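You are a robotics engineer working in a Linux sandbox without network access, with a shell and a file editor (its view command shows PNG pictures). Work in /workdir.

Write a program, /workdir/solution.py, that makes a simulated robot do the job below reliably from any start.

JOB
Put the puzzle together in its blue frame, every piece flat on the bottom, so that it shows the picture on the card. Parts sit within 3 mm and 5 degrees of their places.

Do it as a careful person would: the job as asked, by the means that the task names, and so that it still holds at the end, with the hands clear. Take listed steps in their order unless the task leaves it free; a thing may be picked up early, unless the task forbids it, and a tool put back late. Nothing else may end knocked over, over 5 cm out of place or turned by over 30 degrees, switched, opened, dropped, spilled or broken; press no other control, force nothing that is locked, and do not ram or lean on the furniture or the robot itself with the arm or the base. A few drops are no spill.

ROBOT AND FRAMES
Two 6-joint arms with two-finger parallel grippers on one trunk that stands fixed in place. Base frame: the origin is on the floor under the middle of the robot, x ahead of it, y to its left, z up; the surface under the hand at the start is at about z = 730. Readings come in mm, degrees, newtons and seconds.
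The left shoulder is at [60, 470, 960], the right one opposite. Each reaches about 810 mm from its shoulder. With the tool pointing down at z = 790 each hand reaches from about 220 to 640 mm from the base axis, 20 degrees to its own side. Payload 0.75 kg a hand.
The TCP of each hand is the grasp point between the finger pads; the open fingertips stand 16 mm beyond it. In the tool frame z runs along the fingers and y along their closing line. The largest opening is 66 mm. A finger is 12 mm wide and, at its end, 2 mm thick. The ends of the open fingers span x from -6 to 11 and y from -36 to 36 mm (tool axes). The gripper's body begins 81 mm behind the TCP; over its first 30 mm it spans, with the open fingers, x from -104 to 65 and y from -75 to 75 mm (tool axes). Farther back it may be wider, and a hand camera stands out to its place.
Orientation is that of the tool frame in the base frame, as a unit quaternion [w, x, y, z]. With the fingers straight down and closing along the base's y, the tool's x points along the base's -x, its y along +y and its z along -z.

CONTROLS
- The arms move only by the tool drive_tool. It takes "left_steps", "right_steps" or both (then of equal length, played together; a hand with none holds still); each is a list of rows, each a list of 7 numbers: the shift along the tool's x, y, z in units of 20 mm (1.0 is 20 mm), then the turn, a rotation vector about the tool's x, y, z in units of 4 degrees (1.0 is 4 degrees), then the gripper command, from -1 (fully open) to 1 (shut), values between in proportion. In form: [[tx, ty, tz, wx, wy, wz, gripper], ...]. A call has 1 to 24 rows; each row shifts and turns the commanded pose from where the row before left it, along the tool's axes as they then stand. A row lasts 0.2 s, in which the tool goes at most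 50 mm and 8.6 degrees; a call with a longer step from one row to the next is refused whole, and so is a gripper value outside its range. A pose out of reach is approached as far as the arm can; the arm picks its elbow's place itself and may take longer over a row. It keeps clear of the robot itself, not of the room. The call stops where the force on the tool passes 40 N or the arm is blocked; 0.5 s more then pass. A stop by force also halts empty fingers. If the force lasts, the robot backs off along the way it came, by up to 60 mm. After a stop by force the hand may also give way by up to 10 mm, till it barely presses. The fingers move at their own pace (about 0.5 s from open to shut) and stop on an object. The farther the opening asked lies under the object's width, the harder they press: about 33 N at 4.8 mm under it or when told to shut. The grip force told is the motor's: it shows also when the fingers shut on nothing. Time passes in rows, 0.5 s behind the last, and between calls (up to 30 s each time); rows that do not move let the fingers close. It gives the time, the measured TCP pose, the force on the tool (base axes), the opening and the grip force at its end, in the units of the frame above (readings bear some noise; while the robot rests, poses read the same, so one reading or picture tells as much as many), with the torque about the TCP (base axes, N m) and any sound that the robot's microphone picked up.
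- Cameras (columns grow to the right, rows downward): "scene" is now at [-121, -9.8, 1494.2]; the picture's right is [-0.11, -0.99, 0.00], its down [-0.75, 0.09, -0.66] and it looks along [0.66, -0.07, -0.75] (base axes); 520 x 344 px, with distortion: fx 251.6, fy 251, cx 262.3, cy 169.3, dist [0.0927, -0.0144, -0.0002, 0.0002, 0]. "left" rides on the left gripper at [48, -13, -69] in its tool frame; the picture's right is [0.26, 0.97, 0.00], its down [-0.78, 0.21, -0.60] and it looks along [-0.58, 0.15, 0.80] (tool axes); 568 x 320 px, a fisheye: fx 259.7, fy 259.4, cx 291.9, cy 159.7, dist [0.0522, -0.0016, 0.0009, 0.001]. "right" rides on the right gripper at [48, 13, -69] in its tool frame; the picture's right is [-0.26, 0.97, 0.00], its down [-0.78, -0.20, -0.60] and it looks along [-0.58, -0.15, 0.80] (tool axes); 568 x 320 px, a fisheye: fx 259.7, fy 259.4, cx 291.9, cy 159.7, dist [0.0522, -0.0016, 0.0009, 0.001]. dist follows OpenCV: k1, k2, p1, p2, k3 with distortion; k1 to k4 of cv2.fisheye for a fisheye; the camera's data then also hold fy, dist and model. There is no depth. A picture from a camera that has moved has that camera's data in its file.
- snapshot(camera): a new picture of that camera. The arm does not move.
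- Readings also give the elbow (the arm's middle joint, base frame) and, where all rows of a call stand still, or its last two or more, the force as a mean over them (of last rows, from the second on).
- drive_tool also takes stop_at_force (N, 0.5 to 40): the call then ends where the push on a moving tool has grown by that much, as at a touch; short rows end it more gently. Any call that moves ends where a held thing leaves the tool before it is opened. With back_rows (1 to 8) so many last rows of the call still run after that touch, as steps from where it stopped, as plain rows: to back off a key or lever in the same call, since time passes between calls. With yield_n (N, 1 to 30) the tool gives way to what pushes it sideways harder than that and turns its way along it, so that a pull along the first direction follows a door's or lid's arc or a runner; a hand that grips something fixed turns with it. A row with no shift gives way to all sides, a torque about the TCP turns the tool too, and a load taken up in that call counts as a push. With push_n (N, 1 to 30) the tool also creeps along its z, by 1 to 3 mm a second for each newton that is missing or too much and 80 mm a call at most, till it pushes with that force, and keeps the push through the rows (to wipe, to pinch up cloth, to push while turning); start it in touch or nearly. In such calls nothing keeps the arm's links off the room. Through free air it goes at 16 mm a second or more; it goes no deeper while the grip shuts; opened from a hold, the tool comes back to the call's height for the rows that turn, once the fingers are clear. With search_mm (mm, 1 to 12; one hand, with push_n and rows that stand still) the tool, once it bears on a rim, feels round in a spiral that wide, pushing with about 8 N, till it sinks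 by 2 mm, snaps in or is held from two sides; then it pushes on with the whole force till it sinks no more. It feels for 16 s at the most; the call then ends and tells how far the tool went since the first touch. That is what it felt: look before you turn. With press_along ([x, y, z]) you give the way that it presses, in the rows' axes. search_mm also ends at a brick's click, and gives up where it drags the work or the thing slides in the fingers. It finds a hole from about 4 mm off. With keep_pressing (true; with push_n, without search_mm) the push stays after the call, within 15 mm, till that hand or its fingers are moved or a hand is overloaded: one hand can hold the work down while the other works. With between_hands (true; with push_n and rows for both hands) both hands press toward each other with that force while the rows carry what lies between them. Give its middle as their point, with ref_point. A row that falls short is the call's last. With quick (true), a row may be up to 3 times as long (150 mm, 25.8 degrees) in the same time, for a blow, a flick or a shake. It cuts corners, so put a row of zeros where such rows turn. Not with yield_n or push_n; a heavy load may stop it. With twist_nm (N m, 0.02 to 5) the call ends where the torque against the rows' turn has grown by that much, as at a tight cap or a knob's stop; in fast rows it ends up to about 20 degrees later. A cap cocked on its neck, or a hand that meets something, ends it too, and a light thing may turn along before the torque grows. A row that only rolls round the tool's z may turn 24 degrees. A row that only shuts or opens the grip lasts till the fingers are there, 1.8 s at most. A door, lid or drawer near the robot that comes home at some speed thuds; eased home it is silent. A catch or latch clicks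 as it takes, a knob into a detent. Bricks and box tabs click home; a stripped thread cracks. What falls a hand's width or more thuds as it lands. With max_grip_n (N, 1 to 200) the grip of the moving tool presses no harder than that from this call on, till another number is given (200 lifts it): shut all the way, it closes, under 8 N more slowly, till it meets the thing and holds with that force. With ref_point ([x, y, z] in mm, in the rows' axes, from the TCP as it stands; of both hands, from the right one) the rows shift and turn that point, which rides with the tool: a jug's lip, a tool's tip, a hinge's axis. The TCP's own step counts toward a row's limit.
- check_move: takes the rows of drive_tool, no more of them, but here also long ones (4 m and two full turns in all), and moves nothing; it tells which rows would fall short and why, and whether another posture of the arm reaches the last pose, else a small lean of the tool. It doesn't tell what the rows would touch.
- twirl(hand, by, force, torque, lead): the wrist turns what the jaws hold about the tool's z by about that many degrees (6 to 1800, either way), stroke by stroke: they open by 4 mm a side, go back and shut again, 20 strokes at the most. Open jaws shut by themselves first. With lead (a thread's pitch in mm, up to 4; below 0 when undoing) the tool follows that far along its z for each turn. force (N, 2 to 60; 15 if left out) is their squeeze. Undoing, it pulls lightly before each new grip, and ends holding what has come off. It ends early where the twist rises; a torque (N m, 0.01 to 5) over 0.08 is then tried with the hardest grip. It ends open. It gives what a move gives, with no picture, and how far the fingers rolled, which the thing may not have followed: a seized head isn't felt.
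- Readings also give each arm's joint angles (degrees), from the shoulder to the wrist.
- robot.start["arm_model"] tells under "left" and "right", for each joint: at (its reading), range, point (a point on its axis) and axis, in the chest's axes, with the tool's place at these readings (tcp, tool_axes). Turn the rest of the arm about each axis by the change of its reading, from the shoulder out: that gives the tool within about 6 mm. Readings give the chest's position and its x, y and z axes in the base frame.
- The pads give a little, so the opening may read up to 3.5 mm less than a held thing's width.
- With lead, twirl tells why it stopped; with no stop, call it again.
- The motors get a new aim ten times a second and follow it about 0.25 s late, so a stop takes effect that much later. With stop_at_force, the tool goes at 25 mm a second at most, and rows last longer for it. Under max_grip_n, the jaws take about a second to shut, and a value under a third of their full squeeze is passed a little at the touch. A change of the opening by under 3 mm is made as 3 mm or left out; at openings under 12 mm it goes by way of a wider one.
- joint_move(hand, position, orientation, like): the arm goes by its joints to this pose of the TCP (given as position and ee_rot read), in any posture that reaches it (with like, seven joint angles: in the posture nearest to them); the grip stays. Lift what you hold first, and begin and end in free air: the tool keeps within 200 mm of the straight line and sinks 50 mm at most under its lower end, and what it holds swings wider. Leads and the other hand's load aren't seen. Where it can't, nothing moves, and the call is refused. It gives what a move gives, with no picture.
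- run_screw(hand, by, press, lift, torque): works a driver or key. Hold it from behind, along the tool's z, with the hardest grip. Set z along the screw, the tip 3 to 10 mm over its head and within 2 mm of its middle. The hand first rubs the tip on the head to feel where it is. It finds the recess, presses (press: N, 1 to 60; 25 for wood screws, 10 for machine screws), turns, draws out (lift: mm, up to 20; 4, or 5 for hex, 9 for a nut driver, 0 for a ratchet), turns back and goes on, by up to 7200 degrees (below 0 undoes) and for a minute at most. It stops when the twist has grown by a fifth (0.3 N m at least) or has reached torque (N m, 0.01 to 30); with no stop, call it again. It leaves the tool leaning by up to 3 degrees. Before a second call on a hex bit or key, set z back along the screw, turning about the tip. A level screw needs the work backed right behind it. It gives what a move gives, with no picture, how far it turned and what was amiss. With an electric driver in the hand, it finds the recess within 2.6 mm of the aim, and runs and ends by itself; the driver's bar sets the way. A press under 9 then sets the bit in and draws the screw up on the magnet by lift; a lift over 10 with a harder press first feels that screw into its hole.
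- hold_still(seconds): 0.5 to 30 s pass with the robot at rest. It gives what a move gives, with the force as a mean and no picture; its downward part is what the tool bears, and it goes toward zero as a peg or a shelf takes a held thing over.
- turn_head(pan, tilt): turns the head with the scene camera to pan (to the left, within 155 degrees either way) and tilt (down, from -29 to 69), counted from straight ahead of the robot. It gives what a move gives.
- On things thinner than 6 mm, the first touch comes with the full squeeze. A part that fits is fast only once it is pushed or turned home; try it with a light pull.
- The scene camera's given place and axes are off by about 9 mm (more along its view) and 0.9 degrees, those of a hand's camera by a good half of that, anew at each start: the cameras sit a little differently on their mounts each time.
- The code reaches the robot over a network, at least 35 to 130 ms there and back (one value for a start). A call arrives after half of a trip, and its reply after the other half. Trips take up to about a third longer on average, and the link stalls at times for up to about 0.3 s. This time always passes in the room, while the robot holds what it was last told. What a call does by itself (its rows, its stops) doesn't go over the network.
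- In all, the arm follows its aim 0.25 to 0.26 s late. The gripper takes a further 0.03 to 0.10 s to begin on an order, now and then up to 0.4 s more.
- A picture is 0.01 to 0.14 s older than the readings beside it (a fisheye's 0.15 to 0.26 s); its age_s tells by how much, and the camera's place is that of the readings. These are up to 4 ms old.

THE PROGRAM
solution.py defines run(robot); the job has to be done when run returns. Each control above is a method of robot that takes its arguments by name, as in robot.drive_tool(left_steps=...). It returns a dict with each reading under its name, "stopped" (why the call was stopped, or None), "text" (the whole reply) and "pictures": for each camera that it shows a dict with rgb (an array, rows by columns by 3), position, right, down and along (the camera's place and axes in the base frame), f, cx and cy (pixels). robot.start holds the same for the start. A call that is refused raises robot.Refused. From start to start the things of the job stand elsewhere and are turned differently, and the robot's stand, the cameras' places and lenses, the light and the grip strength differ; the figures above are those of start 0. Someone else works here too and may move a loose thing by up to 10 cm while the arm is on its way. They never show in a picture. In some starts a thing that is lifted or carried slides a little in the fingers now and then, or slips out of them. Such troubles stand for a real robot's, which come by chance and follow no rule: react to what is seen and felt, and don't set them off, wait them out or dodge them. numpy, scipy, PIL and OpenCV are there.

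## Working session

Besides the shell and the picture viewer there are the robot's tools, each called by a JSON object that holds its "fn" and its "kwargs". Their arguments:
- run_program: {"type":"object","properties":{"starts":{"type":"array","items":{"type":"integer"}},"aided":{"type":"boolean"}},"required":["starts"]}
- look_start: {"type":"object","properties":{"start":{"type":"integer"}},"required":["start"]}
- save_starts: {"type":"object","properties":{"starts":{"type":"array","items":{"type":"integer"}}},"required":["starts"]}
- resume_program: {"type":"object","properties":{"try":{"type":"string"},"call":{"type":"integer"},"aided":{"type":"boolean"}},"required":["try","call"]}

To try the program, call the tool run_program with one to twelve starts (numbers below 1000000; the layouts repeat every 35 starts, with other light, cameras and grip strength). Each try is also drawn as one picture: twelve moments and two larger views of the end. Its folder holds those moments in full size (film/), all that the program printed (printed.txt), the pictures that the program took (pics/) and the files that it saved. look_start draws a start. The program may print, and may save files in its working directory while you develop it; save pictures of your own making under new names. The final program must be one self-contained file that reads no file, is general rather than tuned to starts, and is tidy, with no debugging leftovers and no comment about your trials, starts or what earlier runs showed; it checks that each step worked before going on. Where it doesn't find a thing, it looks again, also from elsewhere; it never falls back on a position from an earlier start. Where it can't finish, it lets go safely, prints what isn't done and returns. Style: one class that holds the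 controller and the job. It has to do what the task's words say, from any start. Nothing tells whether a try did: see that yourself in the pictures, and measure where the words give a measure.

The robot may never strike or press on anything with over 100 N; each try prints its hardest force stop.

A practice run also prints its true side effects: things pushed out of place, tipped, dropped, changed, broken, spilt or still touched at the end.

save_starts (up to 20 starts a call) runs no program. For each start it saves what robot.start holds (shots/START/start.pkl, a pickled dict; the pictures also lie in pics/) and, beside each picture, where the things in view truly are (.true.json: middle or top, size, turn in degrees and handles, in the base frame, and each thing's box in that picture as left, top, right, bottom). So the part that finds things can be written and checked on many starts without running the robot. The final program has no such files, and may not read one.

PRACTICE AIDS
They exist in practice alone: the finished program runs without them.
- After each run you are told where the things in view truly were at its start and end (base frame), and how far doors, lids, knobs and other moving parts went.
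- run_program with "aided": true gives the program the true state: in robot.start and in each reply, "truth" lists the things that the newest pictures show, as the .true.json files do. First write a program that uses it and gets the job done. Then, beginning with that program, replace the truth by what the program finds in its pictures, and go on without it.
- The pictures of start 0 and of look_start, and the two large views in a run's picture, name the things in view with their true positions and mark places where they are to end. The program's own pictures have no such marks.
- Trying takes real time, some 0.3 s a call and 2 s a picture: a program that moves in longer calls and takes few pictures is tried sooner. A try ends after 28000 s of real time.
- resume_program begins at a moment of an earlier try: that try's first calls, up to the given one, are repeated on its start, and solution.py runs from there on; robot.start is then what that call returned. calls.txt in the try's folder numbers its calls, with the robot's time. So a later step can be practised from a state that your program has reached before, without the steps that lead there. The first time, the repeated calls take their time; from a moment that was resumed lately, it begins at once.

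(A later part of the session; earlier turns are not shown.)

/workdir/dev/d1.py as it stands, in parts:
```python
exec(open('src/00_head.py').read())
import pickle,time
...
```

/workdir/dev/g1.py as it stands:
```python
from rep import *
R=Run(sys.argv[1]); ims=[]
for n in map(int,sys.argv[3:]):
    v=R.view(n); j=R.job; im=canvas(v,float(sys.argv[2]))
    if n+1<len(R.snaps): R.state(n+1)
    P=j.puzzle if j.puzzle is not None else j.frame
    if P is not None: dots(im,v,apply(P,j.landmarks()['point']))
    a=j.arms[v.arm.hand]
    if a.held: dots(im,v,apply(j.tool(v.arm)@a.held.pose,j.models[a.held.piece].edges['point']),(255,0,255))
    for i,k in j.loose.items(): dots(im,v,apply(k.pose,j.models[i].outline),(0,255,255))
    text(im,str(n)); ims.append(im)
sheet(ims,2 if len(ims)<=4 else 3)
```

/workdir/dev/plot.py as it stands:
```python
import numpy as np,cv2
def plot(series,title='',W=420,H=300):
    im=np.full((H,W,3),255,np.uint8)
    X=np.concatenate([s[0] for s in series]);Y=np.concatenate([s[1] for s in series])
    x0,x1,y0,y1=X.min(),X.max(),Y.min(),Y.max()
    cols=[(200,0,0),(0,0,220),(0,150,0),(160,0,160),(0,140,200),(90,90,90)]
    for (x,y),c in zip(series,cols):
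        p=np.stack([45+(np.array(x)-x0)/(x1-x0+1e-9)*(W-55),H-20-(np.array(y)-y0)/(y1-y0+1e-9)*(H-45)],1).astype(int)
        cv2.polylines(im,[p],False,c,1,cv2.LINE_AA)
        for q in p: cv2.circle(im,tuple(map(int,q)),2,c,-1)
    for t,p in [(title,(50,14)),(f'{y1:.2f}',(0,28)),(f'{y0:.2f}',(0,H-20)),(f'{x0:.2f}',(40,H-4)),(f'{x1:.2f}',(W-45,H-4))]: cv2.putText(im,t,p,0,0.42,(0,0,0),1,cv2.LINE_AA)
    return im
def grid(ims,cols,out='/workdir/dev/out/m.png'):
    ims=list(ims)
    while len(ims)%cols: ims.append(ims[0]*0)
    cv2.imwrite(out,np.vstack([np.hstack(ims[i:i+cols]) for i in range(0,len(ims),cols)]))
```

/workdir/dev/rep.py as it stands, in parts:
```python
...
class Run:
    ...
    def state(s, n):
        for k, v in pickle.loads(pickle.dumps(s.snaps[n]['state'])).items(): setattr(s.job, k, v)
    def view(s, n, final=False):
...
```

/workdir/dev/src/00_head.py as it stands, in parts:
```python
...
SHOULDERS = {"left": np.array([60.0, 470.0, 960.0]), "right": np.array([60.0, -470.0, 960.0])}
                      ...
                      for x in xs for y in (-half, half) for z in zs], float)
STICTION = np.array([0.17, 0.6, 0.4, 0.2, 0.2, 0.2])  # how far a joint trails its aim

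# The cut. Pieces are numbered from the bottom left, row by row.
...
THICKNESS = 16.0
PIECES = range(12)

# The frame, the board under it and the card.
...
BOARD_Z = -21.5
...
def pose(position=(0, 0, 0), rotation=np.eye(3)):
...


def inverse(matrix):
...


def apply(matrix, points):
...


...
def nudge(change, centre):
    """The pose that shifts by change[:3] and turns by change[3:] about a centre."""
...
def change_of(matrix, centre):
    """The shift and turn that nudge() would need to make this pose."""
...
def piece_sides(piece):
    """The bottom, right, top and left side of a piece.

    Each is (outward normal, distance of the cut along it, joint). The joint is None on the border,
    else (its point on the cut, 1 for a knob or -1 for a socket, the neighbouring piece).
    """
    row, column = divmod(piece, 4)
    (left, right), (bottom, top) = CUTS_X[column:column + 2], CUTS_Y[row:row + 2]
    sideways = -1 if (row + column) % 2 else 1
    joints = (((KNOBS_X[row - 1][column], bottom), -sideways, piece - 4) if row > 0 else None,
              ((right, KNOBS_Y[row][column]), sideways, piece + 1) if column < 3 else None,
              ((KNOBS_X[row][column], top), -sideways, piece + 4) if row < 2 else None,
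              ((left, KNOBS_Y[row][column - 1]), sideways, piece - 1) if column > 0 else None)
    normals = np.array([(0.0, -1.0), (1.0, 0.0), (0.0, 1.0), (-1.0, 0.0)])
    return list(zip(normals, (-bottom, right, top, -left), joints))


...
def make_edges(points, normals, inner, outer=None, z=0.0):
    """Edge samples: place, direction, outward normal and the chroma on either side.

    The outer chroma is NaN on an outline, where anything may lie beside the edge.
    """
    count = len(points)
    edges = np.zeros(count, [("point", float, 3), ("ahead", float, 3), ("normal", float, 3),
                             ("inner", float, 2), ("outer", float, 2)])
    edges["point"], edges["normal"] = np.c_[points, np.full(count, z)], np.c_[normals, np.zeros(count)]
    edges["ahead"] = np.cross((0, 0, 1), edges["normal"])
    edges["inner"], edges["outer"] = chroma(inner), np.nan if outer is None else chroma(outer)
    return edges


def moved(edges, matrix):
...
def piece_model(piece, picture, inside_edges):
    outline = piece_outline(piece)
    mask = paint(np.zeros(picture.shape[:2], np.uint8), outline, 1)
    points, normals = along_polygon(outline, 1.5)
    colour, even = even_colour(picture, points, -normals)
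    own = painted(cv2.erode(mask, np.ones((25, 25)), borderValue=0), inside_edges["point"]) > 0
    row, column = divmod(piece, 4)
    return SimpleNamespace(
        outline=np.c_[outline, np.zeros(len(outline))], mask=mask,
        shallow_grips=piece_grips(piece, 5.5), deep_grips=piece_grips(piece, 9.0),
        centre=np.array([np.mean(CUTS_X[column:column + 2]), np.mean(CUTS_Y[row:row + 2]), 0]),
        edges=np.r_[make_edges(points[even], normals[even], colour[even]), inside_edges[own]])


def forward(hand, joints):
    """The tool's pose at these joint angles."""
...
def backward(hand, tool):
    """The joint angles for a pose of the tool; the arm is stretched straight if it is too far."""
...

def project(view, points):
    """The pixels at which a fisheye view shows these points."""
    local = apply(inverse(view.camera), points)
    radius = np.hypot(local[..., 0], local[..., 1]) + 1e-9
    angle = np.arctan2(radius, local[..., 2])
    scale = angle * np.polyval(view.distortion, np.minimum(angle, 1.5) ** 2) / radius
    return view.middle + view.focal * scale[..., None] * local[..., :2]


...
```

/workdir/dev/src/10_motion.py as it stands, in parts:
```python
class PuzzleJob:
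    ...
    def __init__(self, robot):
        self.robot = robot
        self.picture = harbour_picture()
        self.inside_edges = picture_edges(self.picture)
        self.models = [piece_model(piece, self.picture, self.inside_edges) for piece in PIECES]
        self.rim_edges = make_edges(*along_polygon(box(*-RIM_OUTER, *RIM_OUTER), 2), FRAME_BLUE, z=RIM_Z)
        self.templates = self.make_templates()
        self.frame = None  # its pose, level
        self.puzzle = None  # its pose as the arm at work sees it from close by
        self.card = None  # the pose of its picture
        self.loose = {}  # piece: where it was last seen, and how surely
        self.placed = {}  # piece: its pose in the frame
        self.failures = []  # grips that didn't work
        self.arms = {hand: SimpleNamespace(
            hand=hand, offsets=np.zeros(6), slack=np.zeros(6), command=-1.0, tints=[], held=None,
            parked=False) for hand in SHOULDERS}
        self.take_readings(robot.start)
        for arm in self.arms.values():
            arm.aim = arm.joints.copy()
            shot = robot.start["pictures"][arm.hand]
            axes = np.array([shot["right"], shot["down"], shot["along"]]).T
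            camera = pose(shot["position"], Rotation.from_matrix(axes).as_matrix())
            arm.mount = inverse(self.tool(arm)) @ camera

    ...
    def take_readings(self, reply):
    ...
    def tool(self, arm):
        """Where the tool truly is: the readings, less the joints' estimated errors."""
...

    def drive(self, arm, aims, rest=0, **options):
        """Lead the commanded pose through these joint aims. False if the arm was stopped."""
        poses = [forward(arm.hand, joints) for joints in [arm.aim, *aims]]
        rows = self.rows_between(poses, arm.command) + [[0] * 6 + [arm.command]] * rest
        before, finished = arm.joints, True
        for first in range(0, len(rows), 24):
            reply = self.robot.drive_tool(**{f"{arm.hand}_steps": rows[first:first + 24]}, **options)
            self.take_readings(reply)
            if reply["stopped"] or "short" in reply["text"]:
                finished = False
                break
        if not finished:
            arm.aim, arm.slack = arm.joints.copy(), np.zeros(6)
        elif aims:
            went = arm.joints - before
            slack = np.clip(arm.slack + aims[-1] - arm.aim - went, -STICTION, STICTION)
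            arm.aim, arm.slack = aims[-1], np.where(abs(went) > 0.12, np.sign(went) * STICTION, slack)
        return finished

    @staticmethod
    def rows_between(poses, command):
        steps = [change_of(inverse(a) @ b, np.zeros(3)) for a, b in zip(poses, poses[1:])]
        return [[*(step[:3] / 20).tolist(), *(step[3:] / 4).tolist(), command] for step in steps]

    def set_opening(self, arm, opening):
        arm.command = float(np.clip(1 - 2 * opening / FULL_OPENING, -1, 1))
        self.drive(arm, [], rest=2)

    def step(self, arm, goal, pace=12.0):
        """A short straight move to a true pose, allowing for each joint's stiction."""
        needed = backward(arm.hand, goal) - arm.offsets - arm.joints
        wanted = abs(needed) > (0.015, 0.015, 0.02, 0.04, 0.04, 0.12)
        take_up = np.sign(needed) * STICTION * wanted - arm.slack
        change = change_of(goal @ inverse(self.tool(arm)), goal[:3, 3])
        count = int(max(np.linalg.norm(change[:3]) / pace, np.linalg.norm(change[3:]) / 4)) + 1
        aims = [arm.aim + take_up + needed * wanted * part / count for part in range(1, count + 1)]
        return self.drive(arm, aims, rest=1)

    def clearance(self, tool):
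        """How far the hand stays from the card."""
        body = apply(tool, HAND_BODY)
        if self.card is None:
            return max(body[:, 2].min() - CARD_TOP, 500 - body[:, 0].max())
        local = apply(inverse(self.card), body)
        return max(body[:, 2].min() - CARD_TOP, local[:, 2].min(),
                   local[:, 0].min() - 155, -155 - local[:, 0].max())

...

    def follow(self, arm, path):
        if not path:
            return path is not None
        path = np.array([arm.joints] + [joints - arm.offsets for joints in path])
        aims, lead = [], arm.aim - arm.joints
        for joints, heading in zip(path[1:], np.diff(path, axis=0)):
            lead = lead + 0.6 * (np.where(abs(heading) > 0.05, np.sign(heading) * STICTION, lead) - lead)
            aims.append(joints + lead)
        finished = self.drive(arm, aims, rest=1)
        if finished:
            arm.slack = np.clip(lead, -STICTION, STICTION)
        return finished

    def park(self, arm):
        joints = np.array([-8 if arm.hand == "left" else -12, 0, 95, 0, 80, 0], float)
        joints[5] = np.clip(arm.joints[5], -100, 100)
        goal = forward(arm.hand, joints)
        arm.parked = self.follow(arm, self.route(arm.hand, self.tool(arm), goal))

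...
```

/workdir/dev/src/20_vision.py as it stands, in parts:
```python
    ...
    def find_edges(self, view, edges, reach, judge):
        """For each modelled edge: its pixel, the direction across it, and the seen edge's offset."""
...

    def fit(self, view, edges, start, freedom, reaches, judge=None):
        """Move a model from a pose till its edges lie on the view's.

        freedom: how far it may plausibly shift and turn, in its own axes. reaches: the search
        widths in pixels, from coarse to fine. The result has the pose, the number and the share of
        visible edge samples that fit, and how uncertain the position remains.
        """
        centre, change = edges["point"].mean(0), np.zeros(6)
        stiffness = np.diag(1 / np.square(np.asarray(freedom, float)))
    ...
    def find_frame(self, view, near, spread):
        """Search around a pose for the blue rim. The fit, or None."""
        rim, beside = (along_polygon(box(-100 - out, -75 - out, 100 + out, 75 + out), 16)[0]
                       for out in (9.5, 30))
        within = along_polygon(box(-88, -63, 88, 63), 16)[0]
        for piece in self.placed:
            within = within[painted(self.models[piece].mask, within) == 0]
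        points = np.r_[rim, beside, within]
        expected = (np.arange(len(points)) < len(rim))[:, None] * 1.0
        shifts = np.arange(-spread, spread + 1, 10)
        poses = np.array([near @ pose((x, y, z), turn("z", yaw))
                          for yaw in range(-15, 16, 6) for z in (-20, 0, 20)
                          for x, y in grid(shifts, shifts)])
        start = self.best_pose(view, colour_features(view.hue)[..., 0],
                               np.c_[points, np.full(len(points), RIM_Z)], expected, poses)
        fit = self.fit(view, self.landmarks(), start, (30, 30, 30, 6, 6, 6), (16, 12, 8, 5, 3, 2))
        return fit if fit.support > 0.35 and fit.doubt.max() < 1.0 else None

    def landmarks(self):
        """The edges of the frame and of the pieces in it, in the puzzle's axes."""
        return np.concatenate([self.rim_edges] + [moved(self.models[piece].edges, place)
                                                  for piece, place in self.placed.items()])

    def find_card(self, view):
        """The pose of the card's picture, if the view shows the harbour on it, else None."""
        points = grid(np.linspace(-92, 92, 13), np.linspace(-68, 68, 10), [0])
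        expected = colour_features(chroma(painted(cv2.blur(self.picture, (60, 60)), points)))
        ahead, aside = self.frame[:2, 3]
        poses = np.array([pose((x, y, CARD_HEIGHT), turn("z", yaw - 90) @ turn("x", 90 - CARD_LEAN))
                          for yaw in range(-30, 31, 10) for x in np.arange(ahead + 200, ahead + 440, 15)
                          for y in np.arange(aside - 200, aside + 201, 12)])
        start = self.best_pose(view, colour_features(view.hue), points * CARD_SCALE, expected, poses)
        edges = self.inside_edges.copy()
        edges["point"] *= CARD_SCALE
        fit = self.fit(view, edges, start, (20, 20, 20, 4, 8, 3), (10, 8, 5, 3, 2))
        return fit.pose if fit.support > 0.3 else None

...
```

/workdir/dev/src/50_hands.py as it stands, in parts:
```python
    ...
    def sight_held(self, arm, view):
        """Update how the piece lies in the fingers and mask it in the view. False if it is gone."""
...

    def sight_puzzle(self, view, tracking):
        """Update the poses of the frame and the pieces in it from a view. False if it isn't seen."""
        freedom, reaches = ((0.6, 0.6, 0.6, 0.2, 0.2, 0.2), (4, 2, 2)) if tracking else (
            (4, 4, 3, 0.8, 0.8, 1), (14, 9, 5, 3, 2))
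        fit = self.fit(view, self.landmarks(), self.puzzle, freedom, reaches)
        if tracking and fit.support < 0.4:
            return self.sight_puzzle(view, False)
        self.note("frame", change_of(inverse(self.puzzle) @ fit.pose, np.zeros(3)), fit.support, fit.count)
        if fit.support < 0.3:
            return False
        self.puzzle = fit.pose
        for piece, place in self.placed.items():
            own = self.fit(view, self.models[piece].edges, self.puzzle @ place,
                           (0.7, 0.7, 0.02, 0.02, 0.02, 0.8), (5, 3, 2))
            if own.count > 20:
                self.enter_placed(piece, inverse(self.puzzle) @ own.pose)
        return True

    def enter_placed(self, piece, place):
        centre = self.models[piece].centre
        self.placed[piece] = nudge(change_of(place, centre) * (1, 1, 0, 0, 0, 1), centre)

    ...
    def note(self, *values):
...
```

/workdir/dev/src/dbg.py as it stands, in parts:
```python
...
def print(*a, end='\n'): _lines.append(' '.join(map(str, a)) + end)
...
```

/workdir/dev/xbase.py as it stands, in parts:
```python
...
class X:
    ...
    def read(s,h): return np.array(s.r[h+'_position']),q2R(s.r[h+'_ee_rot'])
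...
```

```bash
cd /workdir/dev; rm -f out/m.png; python g1.py 017 1.5 113 114 118 150; python - <<'E'
from rep import *
R=Run('017')
for n in list(range(107,len(R.snaps),4)):
    R.state(n); print(n,{i:change_of(P,R.job.models[i].centre)[[0,1,5]].round(1).tolist() for i,P in R.job.placed.items()})
E
tail -22 ../runs/017_start0/notes.txt | cut -c1-150
```

```text
107 {8: [-0.3, 0.1, -0.4], 9: [-0.6, -0.0, 0.9], 4: [0.1, 0.1, 0.2], 10: [-0.6, 0.1, -0.6], 11: [-0.5, -0.3, 0.2]}
111 {8: [-0.4, -0.0, -0.4], 9: [-0.6, 0.1, 0.8], 4: [0.1, 0.1, 0.8], 10: [-1.0, -0.0, -0.8], 11: [-0.8, -0.5, 0.1]}
115 {8: [-0.4, -0.1, 0.2], 9: [-0.5, 0.4, 0.3], 4: [0.0, 0.2, 1.0], 10: [-1.1, -0.1, -0.8], 11: [-0.9, -0.6, 0.1]}
119 {8: [-0.2, -0.2, 0.1], 9: [-1.3, -0.1, 0.4], 4: [-0.4, -0.1, -0.1], 10: [-0.7, 0.2, -0.5], 11: [-1.2, -0.5, -0.6]}
123 {8: [-0.3, -0.1, 0.1], 9: [-0.6, -0.3, 1.0], 4: [-1.7, -0.4, -2.4], 10: [-0.8, 0.3, -0.4], 11: [-1.2, -0.5, -0.9]}
127 {8: [0.3, -0.3, 1.1], 9: [-1.3, -0.2, -0.0], 4: [-1.5, -0.5, -3.5], 10: [-0.5, 0.2, -0.1], 11: [-0.8, -0.4, -1.1]}
131 {8: [0.5, -0.1, 0.8], 9: [-1.0, -0.2, -0.4], 4: [-1.5, -0.6, -3.9], 10: [-0.3, 0.5, -0.2], 11: [-0.3, -0.2, -1.4]}
135 {8: [0.5, -0.2, 0.9], 9: [-0.7, 0.2, 0.1], 4: [-1.5, -0.6, -4.0], 10: [0.0, 0.9, -0.4], 11: [0.3, -0.1, -1.7]}
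139 {8: [0.3, -0.2, 1.1], 9: [-0.9, 0.2, 0.3], 4: [-1.4, -0.6, -3.5], 10: [0.5, 0.5, -0.3], 11: [0.8, -0.1, -1.7]}
143 {8: [0.4, -0.1, 0.9], 9: [-0.7, 0.2, 0.1], 4: [-1.6, -0.7, -4.0], 10: [0.6, 0.8, -0.3], 11: [0.9, 0.0, -1.6]}
147 {8: [0.5, -0.1, 1.2], 9: [-0.9, 0.5, 0.0], 4: [-1.4, -0.7, -3.8], 10: [0.4, 0.7, -0.2], 11: [1.1, 0.0, -1.6]}
151 {8: [0.4, -0.2, 1.4], 9: [-1.0, 0.6, 0.2], 4: [-1.3, -0.7, -3.7], 10: [0.6, 0.6, -0.2], 11: [1.1, 0.0, -1.7]}
155 {8: [0.5, -0.1, 1.3], 9: [-0.5, 0.7, 0.1], 4: [-1.3, -0.8, -3.6], 10: [0.4, 0.5, -0.1], 11: [1.0, 0.1, -1.5]}
337.7   at [ 1.55 -2.16 16.53 -0.37 -0.3  -0.08] goal [ 0.4  -1.55 18.5  -0.16]
   snap 148 call 367
340.4 held [-0.02 -0.    0.04  0.01  0.    0.01] 0.9
340.4 frame [-0.24  0.01 -0.1  -0.07 -0.08  0.01] 0.66 534
340.4   at [-3.45  2.14 16.16  0.56  0.41 -0.06] goal [-1.64  1.12 11.   -0.11]
340.4 SWEEP 15.71 16.6
   snap 149 call 369
341.5 held [ 0.    0.01  0.01 -0.05 -0.07 -0.01] 0.89
341.5 frame [ 0.22 -0.03  0.05  0.03  0.06 -0.02] 0.65 494
341.5   at [-0.09 -2.41 16.22  0.05  0.05  0.11] goal [-0.09 -1.88 18.5  -0.1 ]
   snap 150 call 371
344.2 held [-0.01 -0.02  0.06  0.02 -0.06 -0.01] 0.88
344.2 frame [-0.33  0.08  0.03  0.01  0.04 -0.09] 0.63 501
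344.2   at [-1.8   0.81 16.1  -0.08 -0.21 -0.56] goal [-1.99  0.83 11.   -0.07]
344.2 SWEEP 15.95 16.24
   snap 151 call 374
347.0 frame [-0.15 -0.24  0.08 -0.1  -0.01 -0.01] 0.58 570
RESULT False [ 2.37 -1.79  9.27  7.46 12.68 -1.21] 0.9598393574297188
8 [ 0.47 -0.11  1.34]; 9 [-0.47  0.68  0.05]; 4 [-1.3  -0.77 -3.61]; 10 [ 0.44  0.55 -0.15]; 11 [ 0.97  0.08 -1.46];    snap 152 call 376
   snap 153 call 378
   snap 154 call 380
   snap 155 call 382
```

View /workdir/dev/out/m.png

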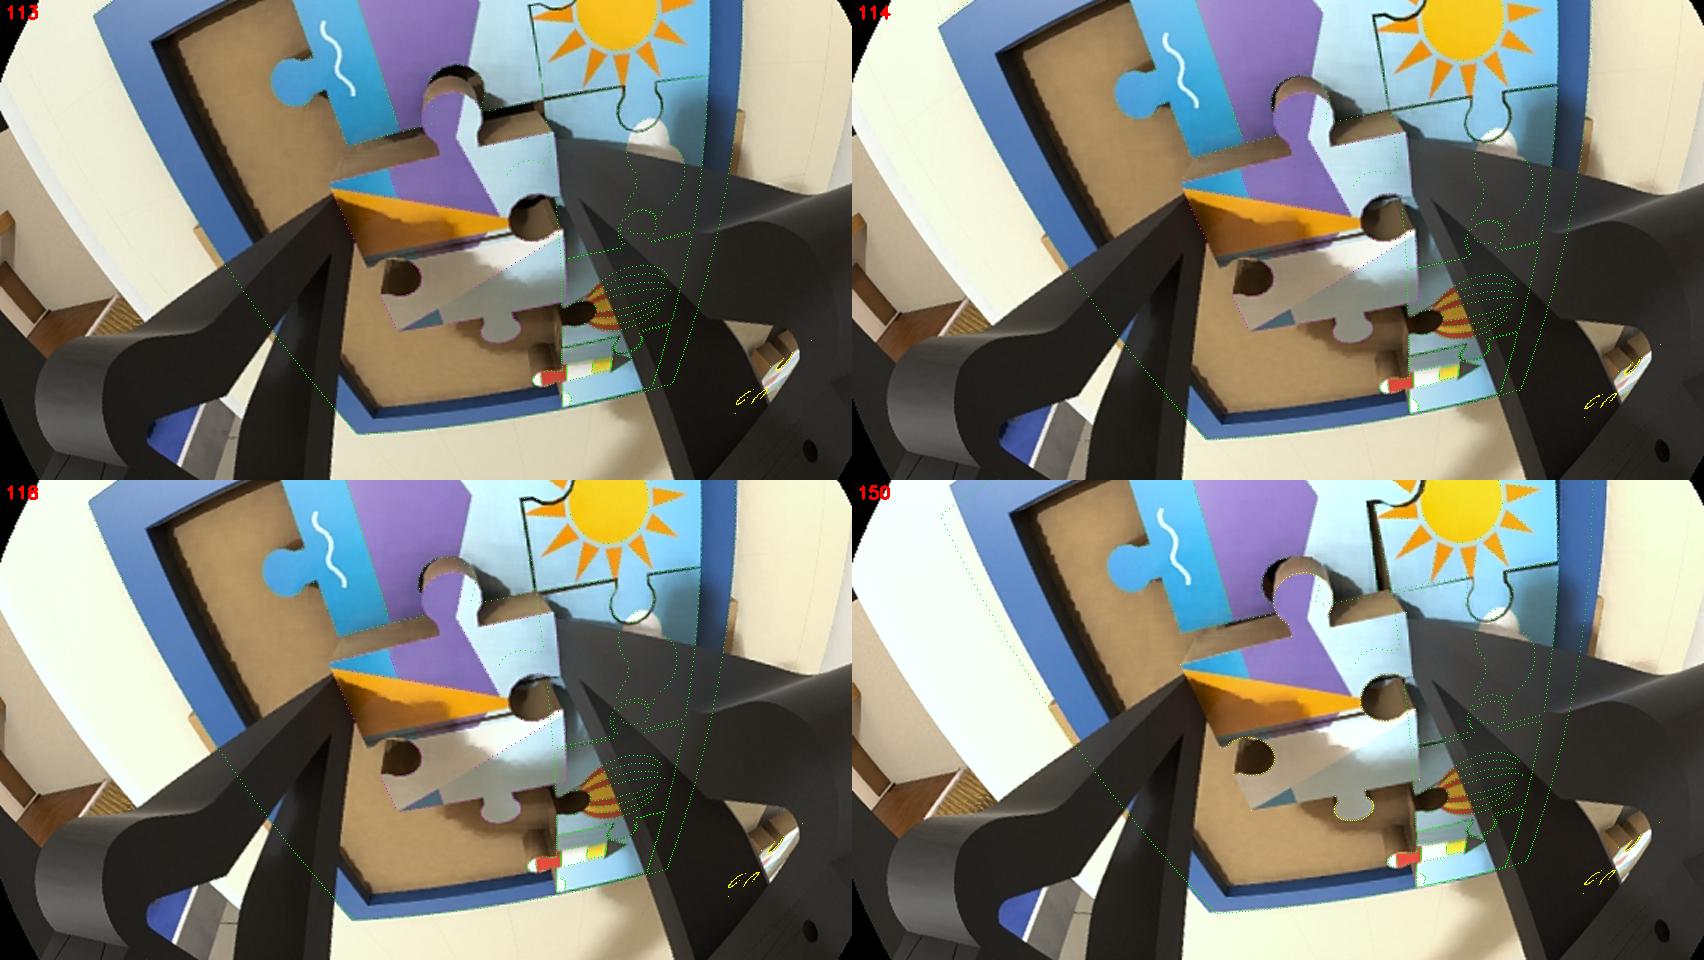

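```bash
cd /workdir/dev; cat > f4.py <<'E'
from rep import *
rows=[]
for name in sys.argv[1:]:
    R=Run(name); prev=None
    for e in R.snaps:
        h=e['kw']['camera']; a=e['state']['arms'][h]
        if prev is not None and prev.hand==h and abs(a.joints-prev.joints).max()<8:
            free=True
            if a.held and e['state']['puzzle'] is not None:
                z=[(inverse(e['state']['puzzle'])@forward(h,x.joints+x.offsets)@a.held.pose)[2,3] for x in (a,prev)]
                free=min(z)>16.8
            if free: rows.append((a.aim-a.joints,prev.aim-prev.joints,a.joints-prev.joints,pj))
        pj=a.joints-prev.joints if prev is not None else np.zeros(6); prev=a
L,P,D,Q=np.array(rows).transpose(1,0,2)
for j in range(6):
    t=(0.06,0.1,0.1,0.1,0.1,0.1)[j]
    m=(abs(D[:,j])>t)&(abs(Q[:,j])>t)
    rev=m&(D[:,j]*Q[:,j]<0); same=m&~rev
    x=((L-P)[:,j]*np.sign(D[:,j]))
    print(j,'reversal n',rev.sum(),'half band',np.median(x[rev]).round(2)/2,'sd',x[rev].std().round(2),'same n',same.sum(),np.median(x[same]).round(2),x[same].std().round(2))
E
python f4.py 017 015
```

```text
Traceback (most recent call last):
  File "/workdir/dev/f4.py", line 9, in <module>
    if a.held and e['state']['puzzle'] is not None:
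                  ~~~~~~~~~~^^^^^^^^^^
KeyError: 'puzzle'
```

```bash
cd /workdir/dev; python f4.py 017; python - <<'E'
import pickle,numpy as np
o=pickle.load(open('../runs/016_start0/out.pkl','rb'))
for tag in ('ramp0','ramp1','ramp2','rest2','ramp4'):
    j=int(tag[-1]); r=[x for x in o if x[0]==tag]; L=np.array([x[2][j]-x[3][j] for x in r])
    print(tag,'half band',((L[58:75].mean()-L[28:45].mean())/2).round(2),'sd',L[58:75].std().round(2),L[28:45].std().round(2))
E
```

```text
0 reversal n 28 half band 0.13 sd 0.11 same n 8 -0.05 0.14
1 reversal n 15 half band 0.685 sd 0.67 same n 24 -0.01 0.33
2 reversal n 19 half band 0.425 sd 0.4 same n 27 -0.08 0.29
3 reversal n 33 half band 0.125 sd 0.25 same n 13 -0.12 0.25
4 reversal n 27 half band 0.195 sd 0.32 same n 27 -0.07 0.38
5 reversal n 25 half band 0.085 sd 0.25 same n 13 -0.22 0.46
ramp0 half band 0.15 sd 0.05 0.05
ramp1 half band 0.95 sd 0.13 0.1
ramp2 half band 0.14 sd 0.14 0.15
rest2 half band 0.28 sd 0.13 0.21
ramp4 half band 0.33 sd 0.16 0.14
```

```bash
cd /workdir/dev; grep -A48 "== piece 10 right \[-1. -0.\] 10.0" ../runs/017_start0/notes.txt | cut -c1-120 | grep -v snap; grep "pick " ../runs/017_start0/notes.txt | head -14
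```

```text
== piece 10 right [-1. -0.] 10.0 False call 170
185.0 pick 15.0 [-0.22  1.31 16.6  -0.13  0.59 -0.35] 0.98
186.3 pick 0.0 [-1.57  1.37  1.18  0.36  0.68 -0.19] 0.97
187.3 pick 0.0 [ 2.05 -2.04 -2.56 -0.24 -0.73  0.14] 0.97
188.4 pick 0.0 [ 1.27 -0.15 -2.3  -0.38 -0.31 -0.24] 0.96
189.5 pick 0.0 [ 1.48 -0.18  3.34  0.41  0.15  0.1 ] 0.98
190.6 pick 0.0 [-1.73  0.36  6.93  0.21  0.52 -0.05] 0.98
191.6 pick 15.0 [ 2.86 -0.8   7.95 -0.51 -0.82 -0.31] 0.98
192.7 pick 0.0 [-4.06  1.09  7.98  0.42  1.1  -0.01] 0.97
193.8 pick 15.0 [ 1.9  -1.18  7.16 -0.25 -0.59  0.16] 0.97
194.9 pick 0.0 [ 0.68  0.18  5.17 -0.06 -0.1  -0.03] 0.97
194.9 GIVE UP 10
== piece 10 right [-1. -0.] 18.0 False call 197
201.7 pick 15.0 [-0.76  1.61 22.07  0.05  1.21 -0.1 ] 0.98
202.8 pick 15.0 [ 0.35 -0.4  14.21  0.08 -0.16  0.03] 0.96
204.0 pick 0.0 [-0.3  -0.11  0.61  0.14  0.11  0.23] 0.97
205.8 shut 47.0 48.2
207.2 held [-0.77  0.93  0.26  0.41  0.36 -0.27] 0.87
210.5 held [ 0.11 -0.01 -1.22  0.47  2.93  0.07] 0.92
210.5 frame [-0.17  0.63 -0.22 -0.54  0.08 -0.25] 0.71 235
211.8 held [ 0.03 -0.02 -0.06  0.06  0.05  0.06] 0.9
211.8 frame [-0.05  0.31  0.15  0.07 -0.01  0.1 ] 0.72 239
211.8   at [-4.66  1.41 24.59  0.36  0.2   0.53] goal [-0.77  0.31 24.    0.18]
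213.1 held [-0.04  0.03  0.11 -0.02  0.04 -0.04] 0.91
213.1 frame [-0.04 -0.54 -0.25 -0.01  0.02 -0.08] 0.64 212
213.1   at [ 0.23  0.17 19.27  0.1   0.25  0.15] goal [ 0.13 -1.29 18.5   0.11]
214.3 held [-0.    0.01  0.   -0.03  0.01 -0.01] 0.91
214.3 frame [ 0.4   0.16  0.27 -0.02 -0.09  0.  ] 0.67 223
214.3   at [ 0.57 -2.16 17.21 -0.17 -0.06 -0.07] goal [ 0.16 -1.28 18.5   0.07]
61.5 pick 15.0 [-0.42  0.64 14.37 -0.1   0.43  0.1 ] 0.97
62.8 pick 0.0 [ 0.18 -0.06 -0.27  0.35 -0.33 -0.02] 0.98
84.2 pick 15.0 [-1.49  0.68 14.79  0.32  0.06  0.07] 0.98
85.4 pick 0.0 [-0.19 -0.44  0.59 -0.35 -0.2   0.21] 0.99
115.6 pick 15.0 [ 1.92 -1.87 15.28 -0.25 -0.47 -0.27] 0.94
117.1 pick 0.0 [ 0.4  -0.5   0.79 -0.21  0.1  -0.02] 0.97
144.5 pick 15.0 [-1.9  -4.71 16.83  0.35  0.37 -0.27] 0.99
145.6 pick 15.0 [-0.12  2.16  8.48  0.72  0.44  0.06] 0.97
146.7 pick 0.0 [-1.04  0.19  0.22 -0.22  0.13  0.02] 0.97
185.0 pick 15.0 [-0.22  1.31 16.6  -0.13  0.59 -0.35] 0.98
186.3 pick 0.0 [-1.57  1.37  1.18  0.36  0.68 -0.19] 0.97
187.3 pick 0.0 [ 2.05 -2.04 -2.56 -0.24 -0.73  0.14] 0.97
188.4 pick 0.0 [ 1.27 -0.15 -2.3  -0.38 -0.31 -0.24] 0.96
189.5 pick 0.0 [ 1.48 -0.18  3.34  0.41  0.15  0.1 ] 0.98
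```

```bash
cd /workdir/dev; cat > f5.py <<'E'
from rep import *
import plot
R=Run(sys.argv[1]); rows=[]; prev={}
for e in R.snaps:
    h=e['kw']['camera']; a=e['state']['arms'][h]
    if h in prev and h=='right':
        p=prev[h]; free=True
        if a.held and e['state']['puzzle'] is not None:
            free=(inverse(e['state']['puzzle'])@forward(h,a.joints+a.offsets)@a.held.pose)[2,3]>16.8
        if free and abs(a.joints-p.joints).max()<12: rows.append((e['t'],np.linalg.norm((forward(h,a.joints)[:3,3]-SHOULDERS[h])[:2]),a.aim-a.joints,a.joints-p.joints))
    prev[h]=a
T=np.array([r[0] for r in rows]);X=np.array([r[1] for r in rows]);L=np.array([r[2] for r in rows]);D=np.array([r[3] for r in rows])
ims=[]
for j in range(6):
    t=0.06 if j==0 else 0.12
    ims.append(plot.plot([(T[m],L[m,j]) for m in (D[:,j]>t,D[:,j]<-t)],f'joint {j} blue + red -',W=560,H=280))
ims.append(plot.plot([(T,X)],'reach',W=560,H=280))
plot.grid(ims,3)
E
rm -f out/m.png; python f5.py 017
```

```text
(no output)
```

View /workdir/dev/out/m.png

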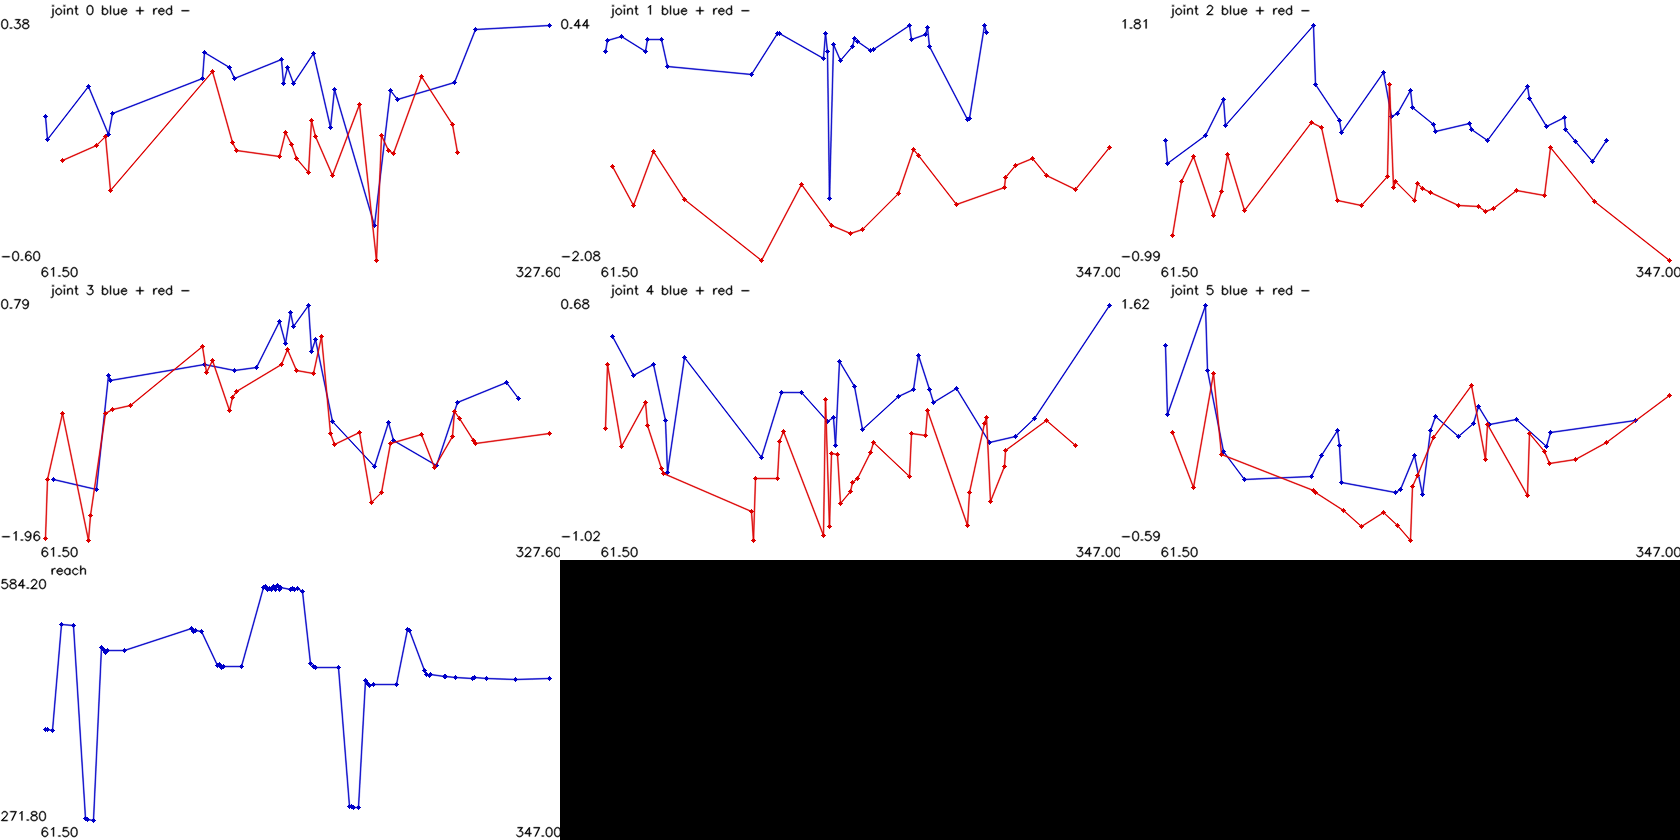

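```bash
cd /workdir/dev; python - <<'E'
def sub(p,a,b,n=1):
    s=open(p).read(); assert s.count(a)>=1,(p,a); open(p,'w').write(s.replace(a,b))
def between(p,a,b,new):
    s=open(p).read(); i=s.index(a); j=s.index(b,i); open(p,'w').write(s[:i]+new+s[j:])
H='src/00_head.py'; M='src/10_motion.py'; V='src/20_vision.py'; D='src/50_hands.py'
sub(H,'STICTION = np.array([0.17, 0.6, 0.4, 0.2, 0.2, 0.2])  # how far a joint trails its aim\n','')
sub(H,'''                             ("inner", float, 2), ("outer", float, 2)])
''','''                             ("inner", float, 2), ("outer", float, 2), ("part", int)])
''')
sub(H,'''    row, column = divmod(piece, 4)
    return SimpleNamespace(
''','''    edges = np.r_[make_edges(points[even], normals[even], colour[even]), inside_edges[own]]
    edges["part"] = piece
    row, column = divmod(piece, 4)
    return SimpleNamespace(
''')
sub(H,"outline=np.c_[outline, np.zeros(len(outline))], mask=mask,","outline=np.c_[outline, np.zeros(len(outline))], mask=mask, edges=edges,")
sub(H,""", 0]),
        edges=np.r_[make_edges(points[even], normals[even], colour[even]), inside_edges[own]])""",", 0]))")
sub(H,"PIECES = range(12)\n","PIECES, RIM = range(12), 12  # the parts of the puzzle\n")
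sub(H,'''def project(view, points):''','''def dead_band(joints):
    """How far each joint's aim has to come back before the joint follows it the other way."""
    return np.array([0.28, 1.0 + max(joints[1] - 35, 0) / 28, 0.7, 0.24, 0.4, 0.2])


def project(view, points):''')
sub(M,"offsets=np.zeros(6), slack=np.zeros(6), command","offsets=np.zeros(6), lead=np.full(6, 0.25), command")
sub(M,'''        self.templates =''','''        self.rim_edges["part"] = RIM
        self.templates =''')
between(M,"    def drive(","    @staticmethod",'''    def drive(self, arm, aims, rest=1):
        """Lead the commanded pose through these joint aims. False if the arm was stopped."""
        poses = [forward(arm.hand, joints) for joints in [arm.aim, *aims]]
        rows = self.rows_between(poses, arm.command) + [[0] * 6 + [arm.command]] * rest
        for first in range(0, len(rows), 24):
            reply = self.robot.drive_tool(**{f"{arm.hand}_steps": rows[first:first + 24]})
            self.take_readings(reply)
            if reply["stopped"] or "short" in reply["text"]:
                arm.aim = arm.joints.copy()
                return False
        arm.aim = aims[-1] if aims else arm.aim
        return True

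''')
between(M,"    def step(","    def clearance",'''    def step(self, arm, goal, pace=12.0, learn=0.5):
        """A short straight move to a true pose, allowing for the friction in each joint.

        arm.lead is how far an aim has to be ahead of a joint that turns forward. It learns from a
        share of what the move missed, which should be none where the hand may touch something.
        """
        target = backward(arm.hand, goal) - arm.offsets
        needed = target - arm.joints
        heading = np.sign(needed) * (abs(needed) > (0.02, 0.06, 0.05, 0.06, 0.06, 0.15))
        start = arm.joints + arm.lead + (heading - 1) / 2 * dead_band(target)
        change = change_of(goal @ inverse(self.tool(arm)), goal[:3, 3])
        count = int(max(np.linalg.norm(change[:3]) / pace, np.linalg.norm(change[3:]) / 4)) + 1
        finished = self.drive(arm, [start + needed * part / count for part in range(1, count + 1)])
        arm.lead = arm.lead + learn * finished * np.clip(target - arm.joints, -0.8, 0.8)
        return finished

''')
between(M,"    def follow(","    def park",'''    def follow(self, arm, path):
        if not path:
            return path is not None
        path = np.array([arm.joints] + [joints - arm.offsets for joints in path])
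        aims, heading = [], np.zeros(6)
        for joints, change in zip(path[1:], np.diff(path, axis=0)):
            heading = np.where(abs(change) > 0.05, np.sign(change), heading)
            aims.append(joints + arm.lead + (heading - 1) / 2 * dead_band(joints))
        finished = self.drive(arm, aims)
        arm.lead = np.clip(arm.lead + 0.7 * finished * (path[-1] - arm.joints), -2.5, 2.5)
        return finished

''')
between(V,"    def fit(","    @staticmethod",'''    def fit(self, view, edges, start, freedom, reaches, judge=None, play=None):
        """Move a model from a pose till its edges lie on the view's.

        freedom: how far it may plausibly shift and turn, in its own axes. reaches: the search
        widths in pixels, from coarse to fine. play: how far each of its parts may slide and turn
        by itself. The result has the pose, the slides, the number and the share of visible edge
        samples that fit, and how uncertain the pose remains.
        """
        def points_at(values):
            slides = values[6:].reshape(-1, 3)[parts] if play else np.zeros((1, 3))
            return apply(start @ nudge(values[:6], centre),
                         edges["point"] + slides * (1, 1, 0) + slides[:, 2:] * levers)

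        labels, parts = np.unique(edges["part"], return_inverse=True)
        centre = edges["point"].mean(0)
        middles = np.array([edges["point"][edges["part"] == label].mean(0) for label in labels])
        levers = np.radians(np.cross((0, 0, 1), edges["point"] - middles[parts]))
        stiffness = np.diag(1 / np.r_[freedom, np.tile(play or (), len(labels))] ** 2)
        change = np.zeros(len(stiffness))
        for reach in reaches:
            placed = moved(edges, start @ nudge(change[:6], centre))
            placed["point"] = points = points_at(change)
            pixels, across, offsets, free = self.find_edges(view, placed, reach, judge or self.colour_edges)
            gradients = np.stack([((project(view, points + 0.01 * axis) - pixels) * across).sum(1)
                                  for axis in np.eye(3)], 1)
            slopes = np.stack([((points_at(change + 0.01 * axis) - points) * gradients).sum(1)
                               for axis in np.eye(len(change))], 1) * 1e4
            slopes, offsets = slopes[~np.isnan(offsets)], offsets[~np.isnan(offsets)]
            noise, update = max(0.35, reach / 5), np.zeros(len(change))
            for loosen in (3, 2, 1.5, 1, 1, 1):
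                misses = offsets - slopes @ update
                weights = 0.15 / (noise ** 2 + (misses / loosen) ** 2)
                information = slopes.T @ (slopes * weights[:, None]) + stiffness
                update = np.linalg.solve(information, slopes.T @ (offsets * weights) - stiffness @ change)
            change = change + update
        count = int((abs(offsets - slopes @ update) < 0.7).sum())
        slides = {label: nudge((x, y, 0, 0, 0, yaw), middle)
                  for label, middle, (x, y, yaw) in zip(labels, middles, change[6:].reshape(-1, 3))}
        return SimpleNamespace(pose=start @ nudge(change[:6], centre), slides=slides, count=count,
                               support=count / max(free.sum(), 0.3 * len(edges)),
                               doubt=np.sqrt(np.diag(np.linalg.inv(information))[:6]))

''')
between(V,"    def landmarks(","    def find_card",'''    def landmarks(self, view, frame):
        """The edges of the frame and of the pieces in it, in the puzzle's axes.

        Where the view shows the rim's outer wall, the frame's outline is the foot of that wall.
        """
        rim = self.rim_edges.copy()
        sight = apply(inverse(frame), view.camera[:3, 3]) - rim["point"]
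        rim["point"][(sight * rim["normal"]).sum(1) > 0, 2] = BOARD_Z
        return np.concatenate([rim] + [moved(self.models[piece].edges, place)
                                       for piece, place in self.placed.items()])

''')
sub(V,"self.fit(view, self.landmarks(), start,","self.fit(view, self.landmarks(view, start), start,")
between(D,"    def sight_puzzle(","    def enter_placed",'''    def sight_puzzle(self, view, tracking):
        """Update the poses of the frame and the pieces in it from a view. False if it isn't seen."""
        freedom, reaches = ((0.8, 0.8, 0.6, 0.2, 0.2, 0.4), (6, 4, 2, 2)) if tracking else (
            (4, 4, 3, 0.8, 0.8, 1), (14, 9, 5, 3, 2))
        fit = self.fit(view, self.landmarks(view, self.puzzle), self.puzzle, freedom, reaches,
                       play=(0.4, 0.4, 0.5))
        if tracking and fit.support < 0.4:
            return self.sight_puzzle(view, False)
        self.note("frame", change_of(inverse(self.puzzle) @ fit.pose @ fit.slides[RIM], np.zeros(3)), fit.support, fit.count)
        if fit.support < 0.3:
            return False
        self.puzzle = fit.pose @ fit.slides[RIM]
        for piece, place in self.placed.items():
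            self.placed[piece] = inverse(fit.slides[RIM]) @ fit.slides[piece] @ place
        return True

''')
E
sed -i 's/j.landmarks()/j.landmarks(v,P)/' g1.py
cat > g2.py <<'E'
from rep import *
import rep
R=Run('017'); j=R.job
for n in (52,53,102,103,107,33,34,21,22):
    v=R.view(n)
    if n+1<len(R.snaps): R.state(n+1)
    if not j.placed: continue
    a=j.arms[v.arm.hand]
    if a.held and R.snaps[n]['state']['arms'][a.hand].held:
        a.joints=v.joints; j.sight_held(a,v) if False else None
    P0=j.puzzle; out=[]
    if np.linalg.norm(v.camera[:2,3]-P0[:2,3])>150: continue
    for rz in (-7,-8,-9,-10):
        j.rim_edges['point'][:,2]=rz; rep.BOARD_Z=rz-13
        f=j.fit(v,j.landmarks(v,P0),P0,(4,4,3,1,1,1),(6,3,2,2),play=(.4,.4,.5))
        E=j.landmarks(v,P0); E=E[E['part']==RIM]
        _,_,off,free=j.find_edges(v,moved(E,f.pose@f.slides[RIM]),2,j.colour_edges)
        out.append((f.count,int((abs(off)<.4).sum()),float(np.nanmedian(off).round(2))))
    print(n,len(j.placed),out)
E
python g2.py
```

```text
52 2 [(160, 92, -0.0), (160, 92, -0.0), (160, 91, 0.0), (161, 93, -0.0)]
53 2 [(156, 90, -0.03), (155, 90, -0.03), (154, 89, -0.0), (157, 91, 0.0)]
102 5 [(578, 100, -0.07), (577, 101, -0.03), (576, 102, 0.01), (578, 102, 0.03)]
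107 5 [(584, 158, -0.12), (589, 180, -0.05), (588, 180, 0.05), (574, 153, 0.17)]
33 1 [(202, 121, -0.04), (205, 120, -0.02), (205, 120, 0.02), (202, 122, 0.05)]
34 1 [(206, 115, -0.02), (218, 116, -0.02), (216, 117, 0.0), (208, 114, 0.04)]
21 1 [(352, 114, -0.08), (352, 122, -0.04), (351, 122, -0.0), (350, 121, 0.03)]
```

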